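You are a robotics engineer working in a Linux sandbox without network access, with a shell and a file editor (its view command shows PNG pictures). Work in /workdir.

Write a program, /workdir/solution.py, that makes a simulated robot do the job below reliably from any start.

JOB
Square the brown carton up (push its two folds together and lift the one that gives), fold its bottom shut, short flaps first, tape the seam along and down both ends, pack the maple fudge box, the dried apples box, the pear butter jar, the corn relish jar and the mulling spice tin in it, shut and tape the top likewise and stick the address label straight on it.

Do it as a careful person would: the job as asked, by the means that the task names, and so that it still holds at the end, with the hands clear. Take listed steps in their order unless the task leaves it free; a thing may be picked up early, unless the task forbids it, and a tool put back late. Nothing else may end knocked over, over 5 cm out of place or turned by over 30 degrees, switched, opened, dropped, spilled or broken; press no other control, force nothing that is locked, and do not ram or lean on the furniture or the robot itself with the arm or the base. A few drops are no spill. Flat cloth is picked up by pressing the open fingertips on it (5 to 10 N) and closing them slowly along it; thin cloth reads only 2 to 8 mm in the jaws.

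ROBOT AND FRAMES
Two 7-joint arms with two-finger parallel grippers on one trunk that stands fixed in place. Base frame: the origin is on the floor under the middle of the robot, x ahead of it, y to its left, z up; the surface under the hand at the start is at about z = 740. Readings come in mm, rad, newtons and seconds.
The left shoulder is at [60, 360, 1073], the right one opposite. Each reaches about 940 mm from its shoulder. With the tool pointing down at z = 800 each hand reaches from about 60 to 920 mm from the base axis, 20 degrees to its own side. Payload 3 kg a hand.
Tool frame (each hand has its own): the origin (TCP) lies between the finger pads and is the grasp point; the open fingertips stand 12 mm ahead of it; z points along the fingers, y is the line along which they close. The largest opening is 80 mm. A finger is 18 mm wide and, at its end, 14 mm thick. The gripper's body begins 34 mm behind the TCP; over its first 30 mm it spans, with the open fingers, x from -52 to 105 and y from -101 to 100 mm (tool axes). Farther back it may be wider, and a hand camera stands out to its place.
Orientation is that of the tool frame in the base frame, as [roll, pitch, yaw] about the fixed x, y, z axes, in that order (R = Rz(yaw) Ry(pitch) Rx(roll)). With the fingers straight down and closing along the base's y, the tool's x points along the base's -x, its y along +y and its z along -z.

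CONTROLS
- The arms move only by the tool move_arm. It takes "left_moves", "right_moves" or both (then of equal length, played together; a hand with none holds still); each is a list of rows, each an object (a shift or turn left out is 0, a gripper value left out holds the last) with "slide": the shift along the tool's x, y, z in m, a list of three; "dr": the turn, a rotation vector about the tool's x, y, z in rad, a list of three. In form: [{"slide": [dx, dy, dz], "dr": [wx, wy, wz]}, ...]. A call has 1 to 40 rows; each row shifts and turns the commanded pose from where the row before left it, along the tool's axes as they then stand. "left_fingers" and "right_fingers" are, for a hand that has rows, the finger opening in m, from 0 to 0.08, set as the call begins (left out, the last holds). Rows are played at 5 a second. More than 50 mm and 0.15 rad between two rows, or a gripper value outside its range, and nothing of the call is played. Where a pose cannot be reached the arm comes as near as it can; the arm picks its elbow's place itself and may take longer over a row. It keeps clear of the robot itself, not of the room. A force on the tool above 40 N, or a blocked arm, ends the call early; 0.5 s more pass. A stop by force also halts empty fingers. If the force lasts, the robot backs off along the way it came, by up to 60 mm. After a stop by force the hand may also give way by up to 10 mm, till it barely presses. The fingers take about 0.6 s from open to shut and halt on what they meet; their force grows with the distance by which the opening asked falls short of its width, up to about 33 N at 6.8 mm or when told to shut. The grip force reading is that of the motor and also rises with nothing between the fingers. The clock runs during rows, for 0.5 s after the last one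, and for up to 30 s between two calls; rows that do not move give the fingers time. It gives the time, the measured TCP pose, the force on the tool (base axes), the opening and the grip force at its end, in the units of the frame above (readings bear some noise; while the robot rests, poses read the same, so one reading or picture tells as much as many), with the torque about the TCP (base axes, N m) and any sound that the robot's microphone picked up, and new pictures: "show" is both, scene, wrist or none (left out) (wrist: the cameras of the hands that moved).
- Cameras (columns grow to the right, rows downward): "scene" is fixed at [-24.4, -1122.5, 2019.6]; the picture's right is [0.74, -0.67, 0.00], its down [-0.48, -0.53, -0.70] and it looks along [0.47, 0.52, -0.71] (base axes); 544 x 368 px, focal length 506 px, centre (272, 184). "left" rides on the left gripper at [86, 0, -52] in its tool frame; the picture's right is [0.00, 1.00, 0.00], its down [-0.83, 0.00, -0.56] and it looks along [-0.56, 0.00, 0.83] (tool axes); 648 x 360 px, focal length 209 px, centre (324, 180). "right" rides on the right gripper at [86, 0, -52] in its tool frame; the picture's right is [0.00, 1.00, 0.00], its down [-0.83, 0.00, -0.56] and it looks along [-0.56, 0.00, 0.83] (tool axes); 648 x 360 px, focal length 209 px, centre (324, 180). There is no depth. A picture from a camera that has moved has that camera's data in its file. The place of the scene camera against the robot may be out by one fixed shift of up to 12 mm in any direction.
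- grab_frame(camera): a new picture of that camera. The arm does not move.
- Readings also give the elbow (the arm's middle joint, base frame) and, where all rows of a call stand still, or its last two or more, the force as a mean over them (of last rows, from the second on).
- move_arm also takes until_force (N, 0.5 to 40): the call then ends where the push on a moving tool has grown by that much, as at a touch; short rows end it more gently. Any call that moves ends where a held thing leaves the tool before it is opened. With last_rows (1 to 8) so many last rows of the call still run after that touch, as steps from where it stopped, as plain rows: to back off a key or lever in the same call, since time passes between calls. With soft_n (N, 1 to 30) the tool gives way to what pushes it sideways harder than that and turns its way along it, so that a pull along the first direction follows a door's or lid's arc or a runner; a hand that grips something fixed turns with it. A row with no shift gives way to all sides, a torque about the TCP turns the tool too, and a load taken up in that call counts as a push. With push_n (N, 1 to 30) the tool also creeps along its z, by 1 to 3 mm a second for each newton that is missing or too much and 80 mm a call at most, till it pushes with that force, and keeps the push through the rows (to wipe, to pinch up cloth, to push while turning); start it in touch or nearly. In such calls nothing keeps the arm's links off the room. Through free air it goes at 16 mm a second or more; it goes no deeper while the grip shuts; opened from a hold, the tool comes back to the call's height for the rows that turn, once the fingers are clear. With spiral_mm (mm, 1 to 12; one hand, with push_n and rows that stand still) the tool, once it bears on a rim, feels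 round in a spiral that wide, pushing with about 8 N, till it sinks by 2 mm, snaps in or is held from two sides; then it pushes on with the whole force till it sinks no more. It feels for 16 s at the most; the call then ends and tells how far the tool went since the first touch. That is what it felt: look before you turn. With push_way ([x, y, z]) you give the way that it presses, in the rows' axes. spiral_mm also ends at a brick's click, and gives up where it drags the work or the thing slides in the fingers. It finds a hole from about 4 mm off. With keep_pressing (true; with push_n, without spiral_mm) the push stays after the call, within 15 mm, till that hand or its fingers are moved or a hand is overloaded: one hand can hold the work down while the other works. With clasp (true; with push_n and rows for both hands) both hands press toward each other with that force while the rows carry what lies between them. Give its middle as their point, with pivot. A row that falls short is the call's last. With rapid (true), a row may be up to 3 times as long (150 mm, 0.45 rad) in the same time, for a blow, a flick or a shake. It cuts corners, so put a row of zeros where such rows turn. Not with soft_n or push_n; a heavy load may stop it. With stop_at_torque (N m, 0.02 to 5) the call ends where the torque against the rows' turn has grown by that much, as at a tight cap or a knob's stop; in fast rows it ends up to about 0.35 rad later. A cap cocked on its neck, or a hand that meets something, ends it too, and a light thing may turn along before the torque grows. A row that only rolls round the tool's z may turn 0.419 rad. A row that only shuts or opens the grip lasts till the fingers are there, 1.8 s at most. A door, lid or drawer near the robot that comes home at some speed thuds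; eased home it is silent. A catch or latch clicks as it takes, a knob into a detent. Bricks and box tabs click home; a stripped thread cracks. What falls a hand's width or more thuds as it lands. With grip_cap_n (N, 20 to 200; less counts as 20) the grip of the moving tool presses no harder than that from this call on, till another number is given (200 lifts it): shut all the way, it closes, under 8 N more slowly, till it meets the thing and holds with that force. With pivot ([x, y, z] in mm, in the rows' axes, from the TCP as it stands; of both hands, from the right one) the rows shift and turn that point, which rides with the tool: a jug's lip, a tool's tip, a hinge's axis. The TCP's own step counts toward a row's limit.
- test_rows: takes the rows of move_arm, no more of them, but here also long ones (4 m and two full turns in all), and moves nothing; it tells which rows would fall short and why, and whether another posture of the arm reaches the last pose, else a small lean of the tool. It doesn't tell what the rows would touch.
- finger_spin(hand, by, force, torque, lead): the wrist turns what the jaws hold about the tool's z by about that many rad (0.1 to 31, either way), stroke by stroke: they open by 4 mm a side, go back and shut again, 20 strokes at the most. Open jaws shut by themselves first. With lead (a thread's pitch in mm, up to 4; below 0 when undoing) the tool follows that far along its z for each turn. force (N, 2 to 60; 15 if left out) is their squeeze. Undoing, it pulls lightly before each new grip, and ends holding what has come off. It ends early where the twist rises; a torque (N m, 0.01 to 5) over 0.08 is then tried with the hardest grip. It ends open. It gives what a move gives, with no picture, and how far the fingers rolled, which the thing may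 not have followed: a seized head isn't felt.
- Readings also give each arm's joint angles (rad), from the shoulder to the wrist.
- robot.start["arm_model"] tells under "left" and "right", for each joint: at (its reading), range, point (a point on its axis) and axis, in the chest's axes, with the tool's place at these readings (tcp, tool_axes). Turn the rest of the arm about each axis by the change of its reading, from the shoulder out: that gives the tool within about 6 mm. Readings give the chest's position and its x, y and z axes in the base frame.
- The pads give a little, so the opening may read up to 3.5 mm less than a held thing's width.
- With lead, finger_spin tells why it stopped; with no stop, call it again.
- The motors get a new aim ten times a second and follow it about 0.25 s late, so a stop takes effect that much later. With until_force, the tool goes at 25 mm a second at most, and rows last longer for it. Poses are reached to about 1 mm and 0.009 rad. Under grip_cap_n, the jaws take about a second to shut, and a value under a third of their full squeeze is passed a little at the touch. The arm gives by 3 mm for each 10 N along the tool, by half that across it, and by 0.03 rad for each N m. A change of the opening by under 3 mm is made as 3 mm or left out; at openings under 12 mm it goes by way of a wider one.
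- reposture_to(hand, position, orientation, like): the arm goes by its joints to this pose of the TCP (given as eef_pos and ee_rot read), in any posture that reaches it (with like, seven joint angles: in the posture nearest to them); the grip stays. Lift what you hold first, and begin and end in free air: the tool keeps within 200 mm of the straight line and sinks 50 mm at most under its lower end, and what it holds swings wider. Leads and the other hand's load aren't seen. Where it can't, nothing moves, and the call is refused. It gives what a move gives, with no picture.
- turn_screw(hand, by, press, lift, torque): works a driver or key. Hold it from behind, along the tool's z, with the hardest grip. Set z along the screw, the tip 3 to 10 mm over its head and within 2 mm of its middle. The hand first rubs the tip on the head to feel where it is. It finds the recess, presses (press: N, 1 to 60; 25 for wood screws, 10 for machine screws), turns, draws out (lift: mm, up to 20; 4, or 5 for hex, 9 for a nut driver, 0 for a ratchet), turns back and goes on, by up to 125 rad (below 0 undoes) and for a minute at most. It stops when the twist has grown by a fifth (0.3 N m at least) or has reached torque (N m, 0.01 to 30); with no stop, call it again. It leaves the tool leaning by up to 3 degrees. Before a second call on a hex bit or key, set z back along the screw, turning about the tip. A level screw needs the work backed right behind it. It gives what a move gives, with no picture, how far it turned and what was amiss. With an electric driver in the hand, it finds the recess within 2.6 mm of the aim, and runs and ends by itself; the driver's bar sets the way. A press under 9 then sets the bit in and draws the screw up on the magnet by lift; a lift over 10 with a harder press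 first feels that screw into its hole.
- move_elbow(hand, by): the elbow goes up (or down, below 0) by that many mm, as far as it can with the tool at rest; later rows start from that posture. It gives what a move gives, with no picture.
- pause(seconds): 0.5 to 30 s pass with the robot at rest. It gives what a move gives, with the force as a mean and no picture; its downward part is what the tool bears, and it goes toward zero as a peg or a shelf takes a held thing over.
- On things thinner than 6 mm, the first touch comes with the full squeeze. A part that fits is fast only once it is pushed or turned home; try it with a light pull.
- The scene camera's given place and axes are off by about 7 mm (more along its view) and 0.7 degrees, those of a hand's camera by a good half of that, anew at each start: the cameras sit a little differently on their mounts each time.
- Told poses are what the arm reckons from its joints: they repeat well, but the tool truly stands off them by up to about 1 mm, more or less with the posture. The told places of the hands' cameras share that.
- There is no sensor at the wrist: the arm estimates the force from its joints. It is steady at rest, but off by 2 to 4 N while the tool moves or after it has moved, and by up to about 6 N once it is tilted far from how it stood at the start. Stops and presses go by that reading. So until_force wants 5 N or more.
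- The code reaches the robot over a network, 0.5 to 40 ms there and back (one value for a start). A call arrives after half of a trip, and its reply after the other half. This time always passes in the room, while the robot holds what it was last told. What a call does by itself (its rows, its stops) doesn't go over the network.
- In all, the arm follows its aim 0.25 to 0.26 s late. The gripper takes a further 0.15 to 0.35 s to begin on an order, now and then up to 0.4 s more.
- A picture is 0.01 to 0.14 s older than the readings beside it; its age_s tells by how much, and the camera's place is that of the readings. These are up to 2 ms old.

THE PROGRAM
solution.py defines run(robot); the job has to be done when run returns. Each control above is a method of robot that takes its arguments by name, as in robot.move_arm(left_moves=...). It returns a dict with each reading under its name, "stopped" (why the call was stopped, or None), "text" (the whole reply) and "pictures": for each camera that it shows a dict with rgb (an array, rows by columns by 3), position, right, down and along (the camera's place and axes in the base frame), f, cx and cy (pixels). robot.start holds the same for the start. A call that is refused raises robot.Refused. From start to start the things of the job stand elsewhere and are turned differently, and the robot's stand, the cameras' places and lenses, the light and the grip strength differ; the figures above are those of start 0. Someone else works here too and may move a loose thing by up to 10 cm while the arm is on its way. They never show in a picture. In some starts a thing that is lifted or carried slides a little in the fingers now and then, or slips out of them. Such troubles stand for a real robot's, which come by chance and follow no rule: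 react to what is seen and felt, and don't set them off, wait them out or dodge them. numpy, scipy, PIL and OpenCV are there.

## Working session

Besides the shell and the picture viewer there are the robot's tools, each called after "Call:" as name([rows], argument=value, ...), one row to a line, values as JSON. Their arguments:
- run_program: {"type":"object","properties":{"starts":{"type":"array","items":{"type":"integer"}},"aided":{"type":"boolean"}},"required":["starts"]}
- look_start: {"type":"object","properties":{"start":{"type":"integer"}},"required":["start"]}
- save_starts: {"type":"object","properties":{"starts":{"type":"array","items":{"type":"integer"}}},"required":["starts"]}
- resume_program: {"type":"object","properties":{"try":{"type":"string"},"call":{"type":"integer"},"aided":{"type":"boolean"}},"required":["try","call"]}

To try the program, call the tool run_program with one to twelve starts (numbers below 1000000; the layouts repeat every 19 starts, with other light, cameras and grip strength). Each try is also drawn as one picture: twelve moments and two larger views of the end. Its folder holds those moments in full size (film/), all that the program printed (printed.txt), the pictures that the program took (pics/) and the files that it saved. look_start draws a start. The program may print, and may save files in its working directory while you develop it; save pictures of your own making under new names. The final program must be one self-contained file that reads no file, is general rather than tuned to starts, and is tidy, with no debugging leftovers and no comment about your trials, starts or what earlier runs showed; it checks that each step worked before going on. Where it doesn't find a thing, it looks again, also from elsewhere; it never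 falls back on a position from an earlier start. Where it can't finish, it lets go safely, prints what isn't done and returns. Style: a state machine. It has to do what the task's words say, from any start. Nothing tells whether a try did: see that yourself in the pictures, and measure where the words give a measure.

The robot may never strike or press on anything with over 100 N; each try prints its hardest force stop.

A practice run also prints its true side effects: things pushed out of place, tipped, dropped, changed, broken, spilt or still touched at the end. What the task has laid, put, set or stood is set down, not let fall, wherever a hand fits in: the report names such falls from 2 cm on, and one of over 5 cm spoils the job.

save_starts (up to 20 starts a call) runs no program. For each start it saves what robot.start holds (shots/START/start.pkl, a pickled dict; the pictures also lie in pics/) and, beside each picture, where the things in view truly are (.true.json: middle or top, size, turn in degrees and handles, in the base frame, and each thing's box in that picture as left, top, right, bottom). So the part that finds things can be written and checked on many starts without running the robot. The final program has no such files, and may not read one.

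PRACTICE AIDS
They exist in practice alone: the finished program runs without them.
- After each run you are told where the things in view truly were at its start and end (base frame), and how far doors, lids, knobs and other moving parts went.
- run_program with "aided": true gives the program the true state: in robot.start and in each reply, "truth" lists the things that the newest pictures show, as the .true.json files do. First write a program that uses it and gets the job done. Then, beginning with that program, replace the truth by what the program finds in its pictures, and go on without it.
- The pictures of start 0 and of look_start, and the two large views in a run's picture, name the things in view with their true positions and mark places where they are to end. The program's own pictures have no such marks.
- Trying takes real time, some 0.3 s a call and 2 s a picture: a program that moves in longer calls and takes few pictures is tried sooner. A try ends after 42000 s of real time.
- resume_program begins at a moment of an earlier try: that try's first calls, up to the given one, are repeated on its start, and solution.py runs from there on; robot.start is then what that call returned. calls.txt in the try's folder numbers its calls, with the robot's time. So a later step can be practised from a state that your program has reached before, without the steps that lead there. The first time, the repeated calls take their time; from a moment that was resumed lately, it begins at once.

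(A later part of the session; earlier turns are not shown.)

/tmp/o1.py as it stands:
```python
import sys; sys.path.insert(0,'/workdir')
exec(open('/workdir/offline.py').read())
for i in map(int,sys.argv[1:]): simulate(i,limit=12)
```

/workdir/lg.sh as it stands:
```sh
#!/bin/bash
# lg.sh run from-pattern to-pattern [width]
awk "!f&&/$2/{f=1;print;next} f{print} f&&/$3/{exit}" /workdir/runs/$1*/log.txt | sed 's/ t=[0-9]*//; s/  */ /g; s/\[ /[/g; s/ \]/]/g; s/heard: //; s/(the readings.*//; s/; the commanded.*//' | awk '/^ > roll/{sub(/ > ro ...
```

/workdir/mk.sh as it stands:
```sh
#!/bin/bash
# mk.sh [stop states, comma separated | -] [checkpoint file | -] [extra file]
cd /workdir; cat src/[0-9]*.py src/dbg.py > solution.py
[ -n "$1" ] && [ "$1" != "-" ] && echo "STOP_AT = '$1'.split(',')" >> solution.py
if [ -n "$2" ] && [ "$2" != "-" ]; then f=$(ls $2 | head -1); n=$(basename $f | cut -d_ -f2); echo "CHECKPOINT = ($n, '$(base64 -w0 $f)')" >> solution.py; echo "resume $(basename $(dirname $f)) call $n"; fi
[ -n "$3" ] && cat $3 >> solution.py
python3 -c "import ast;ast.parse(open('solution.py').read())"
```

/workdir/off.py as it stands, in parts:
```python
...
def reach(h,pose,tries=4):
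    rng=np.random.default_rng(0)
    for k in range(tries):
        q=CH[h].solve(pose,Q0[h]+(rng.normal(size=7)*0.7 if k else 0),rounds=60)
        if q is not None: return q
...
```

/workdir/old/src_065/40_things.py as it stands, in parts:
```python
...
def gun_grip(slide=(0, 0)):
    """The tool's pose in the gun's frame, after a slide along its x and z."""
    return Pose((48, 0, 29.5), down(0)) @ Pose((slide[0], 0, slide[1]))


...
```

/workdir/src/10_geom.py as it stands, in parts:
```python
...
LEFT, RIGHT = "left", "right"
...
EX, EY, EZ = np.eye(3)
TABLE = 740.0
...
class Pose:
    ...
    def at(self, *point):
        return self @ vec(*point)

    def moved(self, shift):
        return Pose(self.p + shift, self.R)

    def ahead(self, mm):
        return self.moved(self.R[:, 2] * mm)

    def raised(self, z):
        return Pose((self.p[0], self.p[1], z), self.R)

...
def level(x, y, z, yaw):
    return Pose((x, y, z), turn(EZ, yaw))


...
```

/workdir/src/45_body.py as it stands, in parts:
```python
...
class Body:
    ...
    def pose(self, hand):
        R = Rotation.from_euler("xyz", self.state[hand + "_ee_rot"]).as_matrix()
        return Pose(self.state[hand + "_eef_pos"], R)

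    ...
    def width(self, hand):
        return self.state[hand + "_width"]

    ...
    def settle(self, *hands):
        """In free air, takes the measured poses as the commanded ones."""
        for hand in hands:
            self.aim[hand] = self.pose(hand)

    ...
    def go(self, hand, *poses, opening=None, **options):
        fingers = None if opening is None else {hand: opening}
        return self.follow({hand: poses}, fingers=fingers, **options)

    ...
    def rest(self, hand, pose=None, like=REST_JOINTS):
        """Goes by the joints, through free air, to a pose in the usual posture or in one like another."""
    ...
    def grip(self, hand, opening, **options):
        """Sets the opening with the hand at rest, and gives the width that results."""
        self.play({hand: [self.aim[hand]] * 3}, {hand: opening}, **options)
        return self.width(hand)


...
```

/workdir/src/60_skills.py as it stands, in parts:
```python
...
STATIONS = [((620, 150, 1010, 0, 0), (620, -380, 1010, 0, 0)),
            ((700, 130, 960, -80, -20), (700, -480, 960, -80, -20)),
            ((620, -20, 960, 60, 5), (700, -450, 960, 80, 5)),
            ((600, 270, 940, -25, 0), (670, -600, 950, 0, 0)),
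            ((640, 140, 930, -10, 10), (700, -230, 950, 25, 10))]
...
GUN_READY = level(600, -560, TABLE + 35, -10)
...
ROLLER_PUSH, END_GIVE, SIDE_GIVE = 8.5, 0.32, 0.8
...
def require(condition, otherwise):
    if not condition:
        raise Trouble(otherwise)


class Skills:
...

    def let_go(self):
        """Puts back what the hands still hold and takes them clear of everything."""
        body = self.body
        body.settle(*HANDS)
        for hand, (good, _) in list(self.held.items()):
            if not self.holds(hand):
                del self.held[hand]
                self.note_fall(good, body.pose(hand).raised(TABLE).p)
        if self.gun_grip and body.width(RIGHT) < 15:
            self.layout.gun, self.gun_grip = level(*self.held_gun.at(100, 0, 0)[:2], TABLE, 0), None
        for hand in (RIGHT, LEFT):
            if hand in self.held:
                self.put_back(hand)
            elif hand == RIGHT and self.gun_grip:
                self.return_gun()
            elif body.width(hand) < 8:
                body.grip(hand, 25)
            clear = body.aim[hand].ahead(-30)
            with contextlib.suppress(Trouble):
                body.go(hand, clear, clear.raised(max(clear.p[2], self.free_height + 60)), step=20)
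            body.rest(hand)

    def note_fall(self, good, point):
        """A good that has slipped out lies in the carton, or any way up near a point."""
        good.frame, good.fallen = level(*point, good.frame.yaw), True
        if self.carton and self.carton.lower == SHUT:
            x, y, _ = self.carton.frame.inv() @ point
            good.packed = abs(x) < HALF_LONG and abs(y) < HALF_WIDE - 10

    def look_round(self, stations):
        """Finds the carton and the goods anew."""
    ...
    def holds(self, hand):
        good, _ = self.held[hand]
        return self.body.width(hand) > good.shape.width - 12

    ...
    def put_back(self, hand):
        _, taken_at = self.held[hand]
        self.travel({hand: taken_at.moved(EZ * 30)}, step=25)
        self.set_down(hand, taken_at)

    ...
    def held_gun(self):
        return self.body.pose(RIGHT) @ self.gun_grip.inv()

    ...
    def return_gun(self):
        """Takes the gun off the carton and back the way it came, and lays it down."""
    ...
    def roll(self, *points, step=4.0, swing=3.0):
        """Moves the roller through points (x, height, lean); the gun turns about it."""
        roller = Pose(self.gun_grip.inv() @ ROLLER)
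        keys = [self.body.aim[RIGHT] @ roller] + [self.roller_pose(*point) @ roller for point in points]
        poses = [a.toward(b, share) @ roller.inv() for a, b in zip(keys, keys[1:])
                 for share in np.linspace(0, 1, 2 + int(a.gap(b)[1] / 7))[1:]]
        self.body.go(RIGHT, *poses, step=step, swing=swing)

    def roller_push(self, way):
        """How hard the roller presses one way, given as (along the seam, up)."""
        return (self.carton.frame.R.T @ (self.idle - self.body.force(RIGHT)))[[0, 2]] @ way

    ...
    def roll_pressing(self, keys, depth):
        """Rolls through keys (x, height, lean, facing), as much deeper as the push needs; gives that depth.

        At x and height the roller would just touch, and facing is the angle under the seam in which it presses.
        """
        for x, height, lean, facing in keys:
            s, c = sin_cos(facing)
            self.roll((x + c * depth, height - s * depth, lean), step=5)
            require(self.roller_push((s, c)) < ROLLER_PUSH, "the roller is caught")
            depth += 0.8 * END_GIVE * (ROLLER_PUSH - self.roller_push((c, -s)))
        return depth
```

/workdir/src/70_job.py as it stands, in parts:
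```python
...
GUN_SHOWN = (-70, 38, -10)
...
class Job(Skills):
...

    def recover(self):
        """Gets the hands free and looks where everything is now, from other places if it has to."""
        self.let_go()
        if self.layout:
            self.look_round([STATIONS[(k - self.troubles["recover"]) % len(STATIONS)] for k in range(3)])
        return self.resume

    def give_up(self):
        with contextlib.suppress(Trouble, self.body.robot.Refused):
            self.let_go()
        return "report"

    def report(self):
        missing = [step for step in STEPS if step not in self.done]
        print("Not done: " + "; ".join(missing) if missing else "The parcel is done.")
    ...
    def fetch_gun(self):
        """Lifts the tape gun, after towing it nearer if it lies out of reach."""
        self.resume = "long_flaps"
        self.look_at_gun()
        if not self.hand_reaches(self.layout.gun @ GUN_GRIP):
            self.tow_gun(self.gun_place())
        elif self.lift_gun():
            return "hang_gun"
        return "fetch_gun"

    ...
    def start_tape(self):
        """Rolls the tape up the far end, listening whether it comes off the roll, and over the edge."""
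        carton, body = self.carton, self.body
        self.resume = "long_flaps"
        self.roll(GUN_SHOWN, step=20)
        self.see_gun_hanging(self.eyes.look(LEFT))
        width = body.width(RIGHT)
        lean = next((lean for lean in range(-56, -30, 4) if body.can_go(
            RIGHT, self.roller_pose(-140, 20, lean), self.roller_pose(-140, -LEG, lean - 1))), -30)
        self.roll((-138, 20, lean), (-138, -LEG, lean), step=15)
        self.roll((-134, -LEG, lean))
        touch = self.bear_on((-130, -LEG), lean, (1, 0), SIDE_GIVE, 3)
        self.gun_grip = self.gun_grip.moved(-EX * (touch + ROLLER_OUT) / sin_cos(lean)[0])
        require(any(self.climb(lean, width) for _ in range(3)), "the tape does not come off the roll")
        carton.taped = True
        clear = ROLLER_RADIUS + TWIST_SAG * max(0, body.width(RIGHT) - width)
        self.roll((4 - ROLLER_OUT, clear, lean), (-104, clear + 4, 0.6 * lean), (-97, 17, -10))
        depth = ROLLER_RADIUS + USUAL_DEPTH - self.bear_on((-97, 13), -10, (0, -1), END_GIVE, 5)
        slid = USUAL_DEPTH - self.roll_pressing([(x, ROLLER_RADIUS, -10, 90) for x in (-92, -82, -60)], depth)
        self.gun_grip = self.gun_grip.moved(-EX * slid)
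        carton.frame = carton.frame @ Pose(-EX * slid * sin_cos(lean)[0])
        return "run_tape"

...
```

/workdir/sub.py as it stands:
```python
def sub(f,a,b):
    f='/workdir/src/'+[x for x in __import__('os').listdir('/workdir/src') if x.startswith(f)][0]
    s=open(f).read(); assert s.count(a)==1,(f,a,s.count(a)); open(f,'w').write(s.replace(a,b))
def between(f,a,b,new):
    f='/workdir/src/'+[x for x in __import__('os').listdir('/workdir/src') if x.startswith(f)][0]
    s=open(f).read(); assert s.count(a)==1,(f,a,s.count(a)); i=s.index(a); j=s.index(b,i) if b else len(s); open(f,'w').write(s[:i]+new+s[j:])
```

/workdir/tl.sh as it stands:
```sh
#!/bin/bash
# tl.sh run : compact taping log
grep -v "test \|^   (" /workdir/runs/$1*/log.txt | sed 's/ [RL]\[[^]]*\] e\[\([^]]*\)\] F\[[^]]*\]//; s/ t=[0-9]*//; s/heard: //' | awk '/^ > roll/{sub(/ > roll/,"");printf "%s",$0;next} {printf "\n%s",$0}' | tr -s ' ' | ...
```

```bash
cd /workdir; ./tl.sh 095
```

```text
== start_tape #273 [42 28 2 106 -25 18 37] [-22 0 10 127 98 74 52]	 #274 w22.0 [-70 38 -10] p0.8 -4.4
 >#275 hanging (array([0., -4.]), np.float64(0.7603318141056941)) true	 #276 w22.0 [-138. -52. -40.] p0.0 -4.2
 #277 w22.0 [-134. -52. -40.] p0.7 -5.9	 #278 w22.0 [-130. -52. -40.] p1.7 2.5
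 #279 w22.0 [-127. -52. -40.] p0.5 1.2	 #280 w22.0 [-124. -52. -40.] p1.2 1.2
 #281 w22.0 [-121. -52. -40.] p2.3 0.4	 #282 w22.1 rip [-118. -52. -40.] p5.6 1.2
 #283 w22.1 [-120.5 -52. -40. ] p-0.1 -1.0	 #284 w22.3 [-112.5 -52. -40. ] p6.1 0.2
 #285 w22.3 [-112.5 -44. -40. ] p4.5 0.4	 #286 w22.3 rip [-112.5 -36. -40. ] p3.6 -0.6
 #287 w22.5 [-109. -37.5 -40. ] p5.3 1.9	 #288 w22.4 [-112.5 -28. -40. ] p1.9 -0.4
 #289 w22.5 rip [-109. -29.5 -40. ] p6.5 0.0	 #290 w22.5 [-112.5 -20. -40. ] p0.3 -0.6
 #291 w22.5 [-109. -21.5 -40. ] p5.1 0.8	 #292 w22.5 [-112.5 -12. -40. ] p1.7 -0.8
 #293 w22.5 rip [-109. -13.5 -40. ] p4.1 1.0	 #294 w22.8 [-105.5 -13.5 -40. ] p7.6 0.7
 #295 w22.5 rip [-112.5 -4. -40. ] p0.2 -0.2	 #296 w22.5 [-109. -5.5 -40. ] p5.3 0.4
 #297 w22.3 [-112.5 2.8 -40. ] p0.9 -0.2	 #298 w22.3 rip [-109. 1.2 -40. ] p7.0 5.7
 #299 w22.0 [-97 17 -10] p0.7 0.9	 #300 w22.0 [-97. 13. -10.] p0.7 0.8
 #301 w22.0 [-97. 10. -10.] p-1.3 4.1	 #302 w22.0 [-97. 7. -10.] p0.3 6.4
 #303 w22.0 [-92. 6.3 -10. ] p0.5 8.0	 #304 w22.0 rip [-82. 6.2 -10. ] p1.7 7.5
 #305 w22.0 rip [-60. 5.9 -10. ] p1.8 7.9	== run_tape #305 [42 29 2 106 -26 18 37] [-16 18 18 108 101 60 60]
 #306 w22.1 rip [-30. 7.3 -10. ] p2.3 10.0	 #307 w22.1 rip [-4. 7.7 -10. ] p2.0 8.8
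 #308 w79.9 	 #309 w20.3 
 #310 w20.3 	 #311 w20.3 
 #312 w22.3 rip [18. 7.7 -5. ] p2.0 8.8	 #313 w22.1 rip [38. 7.8 0. ] p1.2 8.1
 #314 w22.0 rip, rip [63. 7.7 8. ] p1.1 10.9	 #315 w22.0 rip [83. 8.3 14. ] p2.1 9.2
 #316 w22.0 [98. 8.5 20. ] p2.8 9.8	 #317 w22.0 rip
 #318 w22.1 [125 -8 86] p0.0 0.3	 #319 w22.1 [121. -8. 86.] p-2.3 -1.4
 #320 w22.1 rip [118. -8. 86.] p-6.4 -1.6	 #321 w22.1 [117.3 -12. 86. ] p-6.1 -0.1
 #322 w22.3 rip [116.7 -22. 86. ] p-6.9 0.3	 #323 w22.3 [116.3 -38. 86. ] p-2.9 0.6
 #324 w22.3 rip [114.9 -56. 86. ] p-6.6 2.0	 #325 w22.7 [111.1 -56. 52. ] p-2.2 -0.5
 #326 w22.7 snap [111.1 -56. 44. ] p-2.3 -1.7	
```

```bash
cd /workdir; for f in $(grep -l "left the tool" runs/*/log.txt); do echo "--- $f"; grep -B3 "left the tool" $f | grep -v "^ >\|^   (" | sed 's/ e\[[^]]*\]//; s/ F\[[^]]*\]//; s/(left hand): the held.*//; s/(right hand): the held.*//' | tr -s ' ' | cut -c1-64 | paste - - - - | cut -c1-220; done | head -60
```

```text
--- runs/060_start9/log.txt
 #228 t=406 R[ 730 -615 800] w21.9 	 #230 t=410 R[ 688 -564 962] w0.0 heard: thud | stopped in row 1		
--- runs/061_start9/log.txt
 #198 t=378 L[ 519 329 1060] w80.1 	 #199 t=383 repose L[ 520 330 1060] w80.1 	 #200 t=388 R[ 820 -130 1216] w22.1 	 #201 t=392 R[ 692 -423 1100] w0.0 heard: thud | stopped in row 
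--- runs/062_start38/log.txt
 #47 t=100 L[731 -40 767] w62.9 	 #48 t=102 L[731 -41 767] w46.1 	 #49 t=103 L[730 -40 791] w46.1 	 #50 t=106 L[634 116 828] w33.6 stopped in row 13 
--- runs/062_start39/log.txt
 #40 t=86 L[ 791 -104 777] w62.7 	 #41 t=88 L[ 791 -104 777] w46.9 	 #42 t=89 L[ 791 -104 801] w46.9 	 #43 t=90 L[776 -76 839] w25.6 stopped in row 4 
--- runs/071_start46/log.txt
== tape #157 t=0	 #158 t=356 R[ 644 -567 788] w22.0 	 #159 t=363 R[ 812 -345 996] w0.0 stopped in row 33 	
--- runs/092_start39/log.txt
 #470 t=1100 L[727 316 788] w63.5 	 #471 t=1101 L[727 316 788] w44.6 g22 	 #472 t=1102 L[727 316 814] w19.0 stopped in row 4 	--
 #509 t=1186 L[595 270 789] w62.7 	 #510 t=1187 L[595 270 789] w44.8 g22 	 #511 t=1188 L[595 271 814] w44.8 	 #512 t=1190 L[595 271 924] w6.3 stopped in row 4 
--- runs/092_start40/log.txt
 #410 t=909 L[ 545 -140 969] w79.9 	 #411 t=910 L[592 -6 974] w24.5 g12 heard: snap	 #412 t=914 L[663 -12 983] w20.2 stopped in row 13 	
--- runs/092_start48/log.txt
 #29 t=63 L[620 34 776] w62.7 	 #30 t=65 L[620 34 776] w46.8 g18 	 #31 t=67 L[620 33 802] w46.8 	 #32 t=69 L[722 178 801] w29.1 stopped in row 9 
--	 #53 t=133 L[696 133 776] w63.0 	 #54 t=135 L[696 133 776] w46.8 g18 	 #55 t=137 L[695 133 801] w41.2 stopped in row 4 
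--	 #118 t=280 L[653 -6 766] w62.7 	 #119 t=282 L[653 -5 765] w46.2 g19 	 #120 t=283 L[653 -5 790] w46.2 
 #121 t=286 L[625 83 827] w22.4 stopped in row 9 			
```

```bash
cd /workdir; cat > /tmp/e6.py <<'EOF'
import sys; sys.path.insert(0,'/workdir')
from sub import *
between('60','    def let_go(self):','    def note_fall','''    def let_go(self, hands=(RIGHT, LEFT)):
        """Puts back what these hands still hold and takes them clear of everything."""
        body = self.body
        body.settle(*hands)
        for hand, (good, _) in list(self.held.items()):
            if not self.holds(hand):
                del self.held[hand]
                self.note_fall(good, body.pose(hand).raised(TABLE).p)
        if self.gun_grip and body.width(RIGHT) < 15:
            self.layout.gun, self.gun_grip = level(*self.held_gun.at(100, 0, 0)[:2], TABLE, 0), None
        for hand in hands:
            if hand in self.held:
                self.put_back(hand)
            elif hand == RIGHT and self.gun_grip:
                self.return_gun()
            elif body.width(hand) < 8:
                body.grip(hand, 25)
            clear = body.aim[hand].ahead(-30)
            with contextlib.suppress(Trouble):
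                body.go(hand, clear, clear.raised(max(clear.p[2], self.free_height + 60)), step=20)
            body.rest(hand)

''')
between('70','    def recover(self):','    def give_up','''    def recover(self):
        """Gets the hands free and looks where everything is now, from other places if it has to.

        While only the gun makes trouble, the left hand stays on the flaps.
        """
        if self.resume in ("fetch_gun", "stow_gun"):
            self.let_go([RIGHT])
            return self.resume
        self.let_go()
        if self.layout:
            self.look_round([STATIONS[(k - self.troubles["recover"]) % len(STATIONS)] for k in range(3)])
        return self.resume

''')
sub('70','''out of reach."""
        self.resume = "long_flaps"
''','''out of reach."""
''')
sub('70','''        body = self.body
        self.resume = "long_flaps"
        body.go(RIGHT, GUN_READY''','''        body = self.body
        self.resume = "fetch_gun"
        body.go(RIGHT, GUN_READY''')
sub('70','''        self.resume = "long_flaps"
        self.roll(GUN_SHOWN, step=20)''','''        self.resume = "long_flaps" if self.troubles["start_tape"] % 2 else "fetch_gun"
        self.roll(GUN_SHOWN, step=20)''')
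sub('70','''        self.gun_grip = self.gun_grip.moved(-EX * slid)
''','''        require(body.sounds["rip"] and not body.sounds["snap"], "the tape has not come over the edge")
        self.gun_grip = self.gun_grip.moved(-EX * slid)
''')
sub('70','''        carton.taped = True
''','''        carton.taped = True
        body.sounds.clear()
''')
sub('60','''            require(self.roller_push((s, c)) < ROLLER_PUSH, "the roller is caught")''','''            require(self.roller_push((s, c)) < 6.5 or self.body.width(RIGHT) < width + 1, "the roller is caught")''')
sub('60','''        for x, height, lean, facing in keys:
''','''        width = self.body.width(RIGHT)
        for x, height, lean, facing in keys:
''')
EOF
python3 /tmp/e6.py; ./mk.sh - -; python3 /tmp/o1.py 3 2>&1 | tail -2
```

```text
The parcel is done.
   t 940 calls 422 swivel 0 {}
```

Call:
run_program(starts=[38,46,9,43], aided=true)

```text
start 38: the program ran to its end; ended at 1522 s after 701 calls; force stops 21, the hardest at 44 N; side effects: none; picture: runs/096_start38/film.png
truly, at the start (base frame, mm): brown carton middle [713.0, -334.0, 742.0], turned -105.0 degrees; maple fudge box middle [730.0, -41.0, 758.0], turned -6.0 degrees; brown carton inside top [665.0, -321.0, 818.0], turned -105.0 degrees; dried apples box middle [689.0, 59.0, 762.0], turned -91.0 degrees; pear butter jar middle [617.0, -113.0, 763.0], turned -144.0 degrees; corn relish jar middle [612.0, 47.0, 763.0], turned -121.0 degrees; mulling spice tin middle [671.0, 160.0, 760.0], turned -81.0 degrees; address label middle [887.0, -43.0, 815.0], turned -117.0 degrees; brown carton back bottom flap middle [584.0, -455.0, 751.0], turned to 0.0 degrees (shut 90.0, open 0.0); brown carton front bottom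 flap middle [623.0, -310.0, 742.0], turned to 0.0 degrees (shut 90.0, open 0.0); brown carton left bottom flap middle [634.0, -282.0, 748.0], turned to 0.0 degrees (shut 90.0, open 0.0); brown carton right bottom flap middle [580.0, -485.0, 744.0], turned to -0.0 degrees (shut 90.0, open 0.0); brown carton back wall middle [675.0, -479.0, 751.0], turned to 178.0 degrees (shut 90.0, open 0.0); brown carton left wall middle [721.0, -305.0, 748.0], turned to 2.0 degrees (shut 90.0, open 0.0); label feeder middle [910.0, -55.0, 777.0], turned -117.0 degrees
truly, at the end (base frame, mm): brown carton middle [577.0, -100.0, 871.0], turned -57.0 degrees; maple fudge box middle [563.0, 196.0, 758.0], turned -147.0 degrees; dried apples box middle [778.0, 252.0, 762.0], turned -107.0 degrees; pear butter jar middle [694.0, 194.0, 763.0], turned 149.0 degrees; corn relish jar middle [610.0, 255.0, 763.0], turned 172.0 degrees; mulling spice tin middle [695.0, 262.0, 760.0], turned -149.0 degrees; address label middle [887.0, -43.0, 815.0], turned -117.0 degrees; brown carton left bottom flap middle [578.0, 38.0, 961.0], turned to -0.0 degrees (shut 90.0, open 0.0); brown carton left wall middle [578.0, 38.0, 871.0], turned to 96.4 degrees (shut 90.0, open 0.0); brown carton right bottom flap middle [691.0, -137.0, 961.0], turned to 8.0 degrees (shut 90.0, open 0.0); brown carton back bottom flap middle [696.0, -3.0, 965.0], turned to 0.0 degrees (shut 90.0, open 0.0); brown carton front bottom flap middle [577.0, -100.0, 965.0], turned to -0.1 degrees (shut 90.0, open 0.0); brown carton left top flap middle [578.0, 38.0, 782.0], turned to 0.0 degrees (shut 90.0, open 0.0); brown carton right wall middle [695.0, -141.0, 871.0], turned to 96.4 degrees (shut 90.0, open 0.0); brown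 carton back wall middle [696.0, -3.0, 871.0], turned to 83.6 degrees (shut 90.0, open 0.0); red tape gun middle [833.0, -622.0, 769.0], turned 18.0 degrees
truly, parts that move: brown carton back bottom flap turns from 90 (shut) to 0 (open) degrees: 0 at the start, 0 to 0 on the way, 0 at the end; brown carton front bottom flap turns from 90 (shut) to 0 (open) degrees: 0 at the start, -4.9 to 1.3 on the way, -0.1 at the end; brown carton left bottom flap turns from 90 (shut) to 0 (open) degrees: 0 at the start, 0 to 0 on the way, -0 at the end; brown carton right bottom flap turns from 90 (shut) to 0 (open) degrees: -0 at the start, -0 to 18.8 on the way, 8 at the end; brown carton back wall turns from 90 (shut) to 0 (open) degrees: 178 at the start, 45 to 178 on the way, 83.6 at the end; brown carton left wall turns from 90 (shut) to 0 (open) degrees: 2 at the start, 2 to 135 on the way, 96.4 at the end; brown carton back top flap turns from 90 (shut) to 0 (open) degrees: 0 at the start, 0 to 0 on the way, 0 at the end; brown carton front top flap turns from 90 (shut) to 0 (open) degrees: 0 at the start, -0.3 to 1.5 on the way, 1 at the end
bottom short: the step does not come to an end
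bottom short: the step does not come to an end
bottom short: the step does not come to an end
bottom short: the step does not come to an end
bottom short: the step does not come to an end
bottom short: the step does not come to an end
Not done: square the carton up; fold the bottom shut; tape the bottom; pack the goods; fold the top shut; tape the top; stick the label on
ended #701 t=1522

start 46: the program ran to its end; ended at 848 s after 385 calls; force stops 4, the hardest at 45 N; side effects: parcel on the floor; picture: runs/096_start46/film.png
truly, at the start (base frame, mm): brown carton middle [672.0, -370.0, 742.0], turned -81.0 degrees; maple fudge box middle [706.0, -142.0, 758.0], turned -126.0 degrees; brown carton inside top [623.0, -378.0, 818.0], turned -81.0 degrees; dried apples box middle [745.0, -26.0, 762.0], turned -31.0 degrees; pear butter jar middle [604.0, -150.0, 763.0], turned -89.0 degrees; corn relish jar middle [607.0, -72.0, 763.0], turned 130.0 degrees; mulling spice tin middle [659.0, 67.0, 760.0], turned 158.0 degrees; address label middle [861.0, -50.0, 815.0], turned -81.0 degrees; brown carton left bottom flap middle [579.0, -355.0, 748.0], turned to 0.0 degrees (shut 90.0, open 0.0); brown carton front bottom flap middle [579.0, -385.0, 742.0], turned to 0.0 degrees (shut 90.0, open 0.0); brown carton back bottom flap middle [603.0, -533.0, 751.0], turned to 0.0 degrees (shut 90.0, open 0.0); brown carton left wall middle [667.0, -340.0, 748.0], turned to 2.0 degrees (shut 90.0, open 0.0); brown carton back wall middle [696.0, -518.0, 751.0], turned to 178.0 degrees (shut 90.0, open 0.0); brown carton left top flap middle [756.0, -326.0, 748.0], turned to 0.0 degrees (shut 90.0, open 0.0); brown carton front top flap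 middle [765.0, -355.0, 742.0], turned to 0.0 degrees (shut 90.0, open 0.0); brown carton back top flap middle [788.0, -503.0, 751.0], turned to 0.0 degrees (shut 90.0, open 0.0)
truly, at the end (base frame, mm): brown carton middle [598.0, -67.0, 109.0], turned 61.0 degrees; maple fudge box middle [595.0, 184.0, 758.0], turned -107.0 degrees; dried apples box middle [779.0, 249.0, 762.0], turned -107.0 degrees; pear butter jar middle [693.0, 190.0, 763.0], turned -175.0 degrees; corn relish jar middle [609.0, 262.0, 763.0], turned 64.0 degrees; mulling spice tin middle [697.0, 260.0, 760.0], turned 92.0 degrees; address label middle [861.0, -50.0, 815.0], turned -81.0 degrees
truly, parts that move: brown carton left bottom flap turns from 90 (shut) to 0 (open) degrees: 0 at the start, 0 to 119 on the way, 95.9 at the end; brown carton front bottom flap turns from 90 (shut) to 0 (open) degrees: 0 at the start, -7.3 to 2.1 on the way, -5.9 at the end; brown carton back bottom flap turns from 90 (shut) to 0 (open) degrees: 0 at the start, -3.5 to 2.2 on the way, -1.5 at the end; brown carton left wall turns from 90 (shut) to 0 (open) degrees: 2 at the start, 2 to 116.3 on the way, 90.3 at the end; brown carton back wall turns from 90 (shut) to 0 (open) degrees: 178 at the start, 45 to 178 on the way, 89.7 at the end; brown carton left top flap turns from 90 (shut) to 0 (open) degrees: 0 at the start, 0 to 0 on the way, 0 at the end; brown carton front top flap turns from 90 (shut) to 0 (open) degrees: 0 at the start, -4.1 to 1.9 on the way, -1 at the end; brown carton back top flap turns from 90 (shut) to 0 (open) degrees: 0 at the start, 0 to 1.2 on the way, 0.7 at the end
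clear: a move was cut short: stopped in row 8 (left hand): the held thing left the tool; the commanded pose is now the measured one
long flaps: a long flap is not down
long flaps: a long flap is not down
recover: the carton does not stand where it did
recover: the carton does not stand where it did
recover: the carton does not stand where it did
recover: the carton does not stand where it did
recover: the carton does not stand where it did
recover: the carton does not stand where it did
Not done: fold the bottom shut; tape the bottom; pack the goods; fold the top shut; tape the top; stick the label on
ended #385 t=848

start 9: the program ran to its end; ended at 1116 s after 517 calls; force stops 7, the hardest at 44 N; side effects: none; picture: runs/096_start9/film.png
truly, at the start (base frame, mm): brown carton middle [727.0, -182.0, 742.0], turned -106.0 degrees; maple fudge box middle [707.0, 4.0, 758.0], turned 53.0 degrees; brown carton inside top [680.0, -169.0, 818.0], turned -106.0 degrees; dried apples box middle [704.0, 121.0, 762.0], turned 91.0 degrees; pear butter jar middle [726.0, 271.0, 763.0], turned 123.0 degrees; corn relish jar middle [620.0, 98.0, 763.0], turned -109.0 degrees; mulling spice tin middle [610.0, 195.0, 760.0], turned 166.0 degrees; address label middle [881.0, 99.0, 815.0], turned -112.0 degrees; brown carton back bottom flap middle [596.0, -301.0, 751.0], turned to 0.0 degrees (shut 90.0, open 0.0); brown carton back wall middle [687.0, -327.0, 751.0], turned to 178.0 degrees (shut 90.0, open 0.0); brown carton front bottom flap middle [637.0, -157.0, 742.0], turned to 0.0 degrees (shut 90.0, open 0.0); brown carton back top flap middle [777.0, -352.0, 751.0], turned to 0.0 degrees (shut 90.0, open 0.0); brown carton left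 bottom flap middle [649.0, -129.0, 748.0], turned to 0.0 degrees (shut 90.0, open 0.0); brown carton left wall middle [735.0, -153.0, 748.0], turned to 2.0 degrees (shut 90.0, open 0.0); label feeder middle [905.0, 89.0, 777.0], turned -112.0 degrees; brown carton front top flap middle [818.0, -208.0, 742.0], turned to 0.0 degrees (shut 90.0, open 0.0)
truly, at the end (base frame, mm): brown carton middle [650.0, -155.0, 871.0], turned 31.0 degrees; maple fudge box middle [813.0, 238.0, 758.0], turned 73.0 degrees; brown carton inside top [610.0, -90.0, 921.0], turned 31.0 degrees; dried apples box middle [632.0, 267.0, 762.0], turned 73.0 degrees; pear butter jar middle [726.0, 271.0, 763.0], turned 123.0 degrees; mulling spice tin middle [610.0, 195.0, 760.0], turned 166.0 degrees; address label middle [881.0, 99.0, 815.0], turned -112.0 degrees; brown carton front bottom flap middle [651.0, -156.0, 965.0], turned to -1.4 degrees (shut 90.0, open 0.0); brown carton left bottom flap middle [545.0, -131.0, 951.0], turned to 43.5 degrees (shut 90.0, open 0.0); brown carton back bottom flap middle [577.0, -20.0, 965.0], turned to -0.7 degrees (shut 90.0, open 0.0); brown carton left wall middle [522.0, -143.0, 871.0], turned to 86.9 degrees (shut 90.0, open 0.0); red tape gun middle [765.0, -576.0, 769.0], turned 21.0 degrees; brown carton back wall middle [577.0, -20.0, 871.0], turned to 93.1 degrees (shut 90.0, open 0.0); brown carton right bottom flap middle [682.0, -45.0, 951.0], turned to 43.1 degrees (shut 90.0, open 0.0); brown carton left top flap middle [522.0, -143.0, 781.0], turned to -0.1 degrees (shut 90.0, open 0.0); brown carton front top flap middle [650.0, -155.0, 778.0], turned to -0.1 degrees (shut 90.0, open 0.0)
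truly, parts that move: brown carton back bottom flap turns from 90 (shut) to 0 (open) degrees: 0 at the start, -2.6 to 1.2 on the way, -0.7 at the end; brown carton back wall turns from 90 (shut) to 0 (open) degrees: 178 at the start, 45 to 178 on the way, 93.1 at the end; brown carton front bottom flap turns from 90 (shut) to 0 (open) degrees: 0 at the start, -5.2 to 1.5 on the way, -1.4 at the end; brown carton back top flap turns from 90 (shut) to 0 (open) degrees: 0 at the start, -0.1 to 4.3 on the way, 4.2 at the end; brown carton left bottom flap turns from 90 (shut) to 0 (open) degrees: 0 at the start, 0 to 92.4 on the way, 43.5 at the end; brown carton left wall turns from 90 (shut) to 0 (open) degrees: 2 at the start, 2 to 135 on the way, 86.9 at the end; brown carton front top flap turns from 90 (shut) to 0 (open) degrees: 0 at the start, -4.7 to 2 on the way, -0.1 at the end; brown carton left top flap turns from 90 (shut) to 0 (open) degrees: 0 at the start, -0.1 to 0 on the way, -0.1 at the end
long flaps: a long flap is not down
long flaps: the carton does not stand where it did
recover: the carton does not stand where it did
recover: the carton does not stand where it did
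recover: the carton does not stand where it did
recover: the carton does not stand where it did
recover: the carton does not stand where it did
recover: the carton does not stand where it did
Not done: fold the bottom shut; tape the bottom; pack the goods; fold the top shut; tape the top; stick the label on
ended #517 t=1116

start 43: the program ran to its end; ended at 992 s after 459 calls; force stops 5, the hardest at 45 N; side effects: none; picture: runs/096_start43/film.png
truly, at the start (base frame, mm): brown carton middle [785.0, -216.0, 742.0], turned -87.0 degrees; maple fudge box middle [577.0, 129.0, 758.0], turned 86.0 degrees; brown carton inside top [736.0, -219.0, 818.0], turned -87.0 degrees; dried apples box middle [767.0, 192.0, 762.0], turned 100.0 degrees; pear butter jar middle [686.0, -45.0, 763.0], turned -136.0 degrees; corn relish jar middle [750.0, 60.0, 763.0], turned -175.0 degrees; mulling spice tin middle [676.0, 140.0, 760.0], turned 108.0 degrees; address label middle [880.0, 4.0, 815.0], turned -110.0 degrees; brown carton left bottom flap middle [694.0, -191.0, 748.0], turned to 0.0 degrees (shut 90.0, open 0.0); brown carton front bottom flap middle [692.0, -221.0, 742.0], turned to 0.0 degrees (shut 90.0, open 0.0); brown carton back bottom flap middle [700.0, -371.0, 751.0], turned to 0.0 degrees (shut 90.0, open 0.0); brown carton right bottom flap middle [706.0, -401.0, 744.0], turned to -0.0 degrees (shut 90.0, open 0.0); brown carton left wall middle [784.0, -186.0, 748.0], turned to 2.0 degrees (shut 90.0, open 0.0)
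truly, at the end (base frame, mm): brown carton middle [629.0, -167.0, 871.0], turned 24.0 degrees; maple fudge box middle [598.0, 251.0, 758.0], turned 73.0 degrees; brown carton inside top [597.0, -97.0, 921.0], turned 24.0 degrees; dried apples box middle [767.0, 192.0, 762.0], turned 100.0 degrees; pear butter jar middle [670.0, 200.0, 763.0], turned 157.0 degrees; corn relish jar middle [779.0, 284.0, 763.0], turned 118.0 degrees; mulling spice tin middle [684.0, 268.0, 760.0], turned 41.0 degrees; address label middle [880.0, 4.0, 815.0], turned -110.0 degrees; brown carton front bottom flap middle [629.0, -168.0, 965.0], turned to -1.0 degrees (shut 90.0, open 0.0); brown carton back bottom flap middle [570.0, -25.0, 965.0], turned to 0.4 degrees (shut 90.0, open 0.0); brown carton left bottom flap middle [534.0, -126.0, 940.0], turned to 64.7 degrees (shut 90.0, open 0.0); brown carton left wall middle [502.0, -139.0, 871.0], turned to 88.1 degrees (shut 90.0, open 0.0); brown carton back wall middle [570.0, -25.0, 871.0], turned to 91.9 degrees (shut 90.0, open 0.0); brown carton front top flap middle [629.0, -167.0, 778.0], turned to 0.3 degrees (shut 90.0, open 0.0); brown carton right bottom flap middle [673.0, -62.0, 952.0], turned to 41.8 degrees (shut 90.0, open 0.0); brown carton left top flap middle [502.0, -139.0, 782.0], turned to 0.0 degrees (shut 90.0, open 0.0)
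truly, parts that move: brown carton left bottom flap turns from 90 (shut) to 0 (open) degrees: 0 at the start, 0 to 119.9 on the way, 64.7 at the end; brown carton front bottom flap turns from 90 (shut) to 0 (open) degrees: 0 at the start, -6.2 to 1.5 on the way, -1 at the end; brown carton back bottom flap turns from 90 (shut) to 0 (open) degrees: 0 at the start, -1.9 to 1.8 on the way, 0.4 at the end; brown carton right bottom flap turns from 90 (shut) to 0 (open) degrees: -0 at the start, -0 to 84.2 on the way, 41.8 at the end; brown carton left wall turns from 90 (shut) to 0 (open) degrees: 2 at the start, 2 to 135 on the way, 88.1 at the end; brown carton back wall turns from 90 (shut) to 0 (open) degrees: 178 at the start, 45 to 178 on the way, 91.9 at the end; brown carton right wall turns from 90 (shut) to 0 (open) degrees: 2 at the start, 2 to 135 on the way, 88.1 at the end; brown carton back top flap turns from 90 (shut) to 0 (open) degrees: 0 at the start, 0 to 1.4 on the way, 1.4 at the end
long flaps: a long flap is not down
recover: the carton does not stand where it did
recover: the carton does not stand where it did
recover: the carton does not stand where it did
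recover: the carton does not stand where it did
recover: the carton does not stand where it did
recover: the carton does not stand where it did
Not done: fold the bottom shut; tape the bottom; pack the goods; fold the top shut; tape the top; stick the label on
ended #459 t=992
```

```bash
cd /workdir; ./lg.sh 096_start43 "== bottom_short" "== recover" 200 | grep -v '^ (' | head -90
```

```text
== bottom_short #98 [36 36 10 66 -6 78 -17] [-8 -8 -5 129 0 58 -13]
 #99 L[683 102 1056] e[2. 0.5 -1.7] F[-0.4 -1.7 1.3] w80.0 R[590 -241 1057] e[-1.2 0.4 -0.7] F[0.6 -0.1 0.1] w80.0 
 >#101 see_carton [643.9 -81.6] 116.2 sk87 [0 -3 0 0] true [3.1 77.5 131.] yaw-0 tilt90 fb0 kw93 lw87 rw87 sc0.49 5.3s
 #102 L[557 -80 1036] e[-0.7 0. 0.] F[1.4 0. 0.1] w40.0 R[718 -246 1040] e[0.7 -0.2 -0.3] F[-1. 0. 1.9] w50.1 
 >#104 see_carton [643.9 -81.2] 115.7 sk87 [0 -3 0 0] true [2.1 77.7 131.] yaw+0 tilt90 fb0 ft0 kw93 lw87 rw87 sc0.58 2.6s
 #105 L[558 -80 986] e[0.2 -0.2 -0.6] F[0.6 -1.2 0.6] w40.0 
 #106 L[558 -80 986] e[0.3 -0.1 -0.6] F[0.7 -1. 0.4] w3.2 g36 
 #107 R[708 -230 976] e[-0.1 -0.6 -0.1] F[-0.9 0.9 0.1] w50.1 
 #108 R[678 -168 970] e[3.6 -9.5 -1.3] F[8.2 -12.2 -2.7] w49.7 
 #109 
 #110 R[677 -164 966] e[5.4 -12.3 8.3] F[10.3 -19.6 16.2] w50.1 
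 #111 
 #112 R[678 -163 965] e[7. -13. 17.9] F[2.9 -3.7 5.1] w49.8 stopped in row 3 (right hand): the force on the tool passed its limit at 43 N 
 #113 R[713 -244 1055] e[-2.5 0.7 -1.2] F[1.6 0. 0.1] w50.1 
 #114 L[558 -75 985] e[-0.4 4.4 -1.6] F[1.9 -1. -0.2] w40.3 
== bottom_short #114 [32 24 10 98 -6 57 -19] [0 25 7 86 16 75 -114]
 #115 L[692 96 1060] e[-2.6 4.9 2.4] F[1.1 -1.4 -1.7] w80.0 R[588 -245 1056] e[-2.5 1.9 -1.6] F[0.5 0. 0.1] w80.0 
 >#117 see_carton [643.1 -73.] 116.3 sk90 [0 4 0 -1] true [-0.3 76.1 131.] yaw-0 tilt90 fb0 kw89 lw90 rb5 rw90 sc0.48 5.0s
 #118 L[559 -77 1035] e[0.3 -1. -0.8] F[-1. 0.1 -0.1] w40.0 R[717 -238 1040] e[0.1 -0.9 -0.6] F[-0.8 1.2 1.8] w50.1 
 >#120 see_carton [642.4 -72.5] 117.5 sk90 [0 4 0 -1] true [0.6 75.7 131.] yaw-2 tilt90 fb0 ft0 kw89 lw90 rb5 rw90 sc0.50 2.5s
 #121 L[558 -76 986] e[0.1 0.7 0.1] F[0.4 -1.4 2.1] w40.0 
 #122 L[558 -76 986] e[0.2 0.7 0.1] F[0.4 -1.3 2.1] w3.2 g35 
 #123 R[712 -218 976] e[0.1 0.2 0.] F[-0.4 0. 0.8] w50.1 
 #124 R[681 -160 970] e[3.5 -7.8 -1.8] F[8.6 -11.4 -4.7] w49.7 
 #125 
 #126 R[679 -157 966] e[5. -10.9 7.9] F[11.4 -17.3 16.] w49.9 
 #127 
 #128 R[680 -156 952] e[7. -11.3 5.2] F[17.8 -17.8 10.6] w48.9 
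 #129 
 #130 R[682 -158 942] e[8.8 -13.9 6.1] F[21.4 -19.1 11.5] w48.8 
 #131 R[722 -236 1056] e[0.2 0.5 -0.1] F[1. 0.8 1.8] w50.1 
 #132 L[558 -76 986] e[0.1 0.7 -0.1] F[-1.4 0.2 1.] w40.3 
== bottom_short #132 [31 24 11 97 -5 58 -18] [0 28 7 81 15 78 -115]
 #133 L[689 99 1059] e[0.5 0.7 0.8] F[-0.9 -1.6 0.] w80.0 R[596 -243 1058] e[-0.2 0.4 0.3] F[1.1 0.5 0.6] w80.0 
 >#135 see_carton [638.9 -61.8] 117.7 sk96 [0 7 0 0] true [-9.8 78.5 131.] yaw+0 tilt90 fb0 kw83 lw96 rb8 rw96 sc0.47 5.2s
 #136 L[559 -74 1036] e[0.5 -0.4 -0.7] F[0.1 -0.9 0.6] w40.0 R[718 -223 1040] e[0.6 0.3 -0.2] F[0.4 -1.7 -0.1] w50.1 
 >#138 see_carton [639.3 -63.1] 118.2 sk96 [0 7 0 0] true [-7.8 78.3 131.] yaw-0 tilt90 fb0 ft1 kw83 lw96 rb8 rw96 sc0.53 2.5s
 #139 L[559 -75 986] e[-0.2 -0. 0.] F[0.8 -1.4 -0.1] w40.0 
 #140 L[559 -75 986] e[-0.1 -0. 0.1] F[1.4 -0.7 -0.6] w3.2 g34 
 #141 R[710 -208 977] e[-0.3 -0. 0.4] F[0.4 0.6 0.6] w50.1 
 #142 R[682 -157 970] e[2.5 -8.4 -1.3] F[7.8 -10.8 -3.9] w49.7 
 #143 
 #144 R[681 -154 962] e[5.5 -11. 4.4] F[14. -15.3 10.4] w49.1 
 #145 
 #146 R[683 -154 953] e[7.8 -13.3 6.] F[19.8 -19.2 12.3] w49.0 
 #147 
 #148 R[684 -156 942] e[8.8 -14.5 6.7] F[22.1 -20. 13.3] w48.8 
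 #149 R[724 -233 1056] e[-0.2 -0. 0.5] F[-0.1 0. -0.3] w50.1 
 #150 L[559 -75 986] e[-0.2 -0.1 0.3] F[0.4 -0.8 -0.6] w40.3 
== bottom_short #150 [32 24 10 97 -4 58 -17] [0 28 7 80 15 78 -115]
 #151 L[688 101 1058] e[0.1 -0.3 -0.4] F[0.8 0. -0.9] w80.0 R[599 -242 1058] e[-0.4 -0.4 0.4] F[0.5 0.5 1.3] w80.0 
 >#153 see_carton [638.4 -61.8] 118.4 sk96 [0 7 0 0] true [-8.8 76.8 131.] yaw-0 tilt90 fb0 kw84 lw95 rb9 rw95 sc0.46 5.2s
 #154 L[559 -75 1037] e[0.3 -1.1 1.2] F[2.2 -1. 0.2] w40.0 R[719 -222 1040] e[0.2 0.6 -0.3] F[0.7 -0.2 1.4] w50.1 
 >#156 see_carton [638.4 -62.1] 118.4 sk96 [0 7 0 0] true [-8.5 76.6 131.] yaw-0 tilt90 fb0 ft1 kw84 lw95 rb9 rw95 sc0.53 2.5s
 #157 L[559 -74 986] e[0.5 0.1 0.] F[0.6 -1.5 1.2] w40.0 
 #158 L[559 -74 986] e[0.6 0.2 -0.4] F[0.5 -1.3 1.1] w3.2 g35 
 #159 R[710 -207 976] e[0.3 -0.2 -0.3] F[-0.3 0.6 -0.3] w50.1 
 #160 R[682 -155 971] e[3.5 -7.4 -0.6] F[8.4 -10.8 -3.5] w49.7 
 #161 
 #162 R[682 -154 963] e[6.7 -11.9 5.1] F[14.9 -17.1 11.] w49.3 
 #163 
 #164 R[682 -154 954] e[8. -14.4 6.7] F[19.9 -21.9 14.5] w49.0 
 #165 
 #166 R[684 -156 943] e[9.5 -15.5 7.8] F[21.4 -21.6 13.5] w48.8 
 #167 R[724 -233 1056] e[0.2 -1.2 0.4] F[0.8 -0.4 -0.2] w50.1 
 #168 L[558 -74 986] e[0.2 0.3 -0.3] F[0.3 -1.1 -0.3] w40.3 
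== bottom_short #168 [31 24 11 97 -5 58 -17] [2 28 4 80 17 79 -116]
 #169 L[687 103 1058] e[0.9 0.5 -0.] F[1.2 -0.6 0.4] w80.0 R[598 -241 1058] e[-0.5 -0.5 -0.2] F[0.9 0.9 1.6] w80.0 
 >#171 see_carton [639.9 -60.6] 118.3 sk96 [0 7 0 0] true [-8.8 77.3 131.] yaw+1 tilt90 fb0 kw84 lw95 rb9 rw95 sc0.44 5.5s
 #172 L[560 -74 1036] e[-0.1 -0.9 0.1] F[1. -0.9 -0.3] w40.0 R[720 -221 1041] e[0.2 0.4 0.4] F[0.7 0. 2.] w50.1 
 >#174 see_carton [639.9 -61.] 118.8 sk96 [0 7 0 0] true [-7.8 77.2 131.] yaw+0 tilt90 fb0 ft1 kw84 lw95 rb9 rw95 sc0.52 2.5s
 #175 L[560 -74 987] e[0. -0.3 0.4] F[0.6 -0.3 -1.1] w40.0 
 #176 L[560 -74 986] e[0.2 -0.1 0.1] F[0.5 -0.6 -1.6] w3.2 g35 
 #177 R[712 -204 976] e[0.1 0.7 -0.3] F[-0.3 -0.3 0.6] w50.1 
 #178 R[683 -154 970] e[2.9 -7.9 -2.] F[9.5 -12.6 -2.7] w49.7 
 #179 
 #180 R[683 -151 963] e[6.4 -10.6 4.9] F[16. -17.8 9.7] w49.1 
 #181 
 #182 R[684 -152 952] e[8. -13.4 5.2] F[21.2 -18.1 11.8] w48.9 
 #183 
 #184 R[685 -154 942] e[9. -15.1 6.5] F[21.3 -19.4 13.9] w48.8 
 #185 R[727 -230 1055] e[0.5 -0.1 -0.9] F[-0.8 -0.1 -0.4] w50.1 
 #186 L[560 -74 986] e[0.2 0.1 -0.1] F[0.8 0. 0.1] w40.3 
== bottom_short #186 [32 24 9 97 -4 58 -17] [1 29 5 79 16 79 -116]
 #187 L[687 104 1057] e[0.5 0. -1.3] F[-0.8 -0.1 -0.4] w80.0 R[601 -240 1056] e[-0.3 -0.3 -1.5] F[1.3 0.9 0.4] w80.0 
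 >#189 see_carton [641. -59.4] 119.0 sk95 [0 8 0 -1] true [-8. 77.6 131.] yaw+0 tilt90 fb0 kw85 lw95 rb9 rw95 sc0.43 6.8s
 #190 L[560 -72 1036] e[0.1 -0.3 -0.5] F[0.8 -1.4 -0.1] w40.0 R[723 -220 1040] e[0.3 -0.4 -0.] F[0.7 -0.9 1.6] w50.1 
 >#192 see_carton [641.4 -60.6] 119.8 sk95 [0 8 0 -1] true [-5.7 77.4 131.] yaw-1 tilt90 fb0 ft1 kw85 lw95 rb9 rw95 sc0.54 3.3s
 #193 L[561 -74 986] e[0.4 0.1 0.] F[0. -1.1 1.6] w40.0 
```

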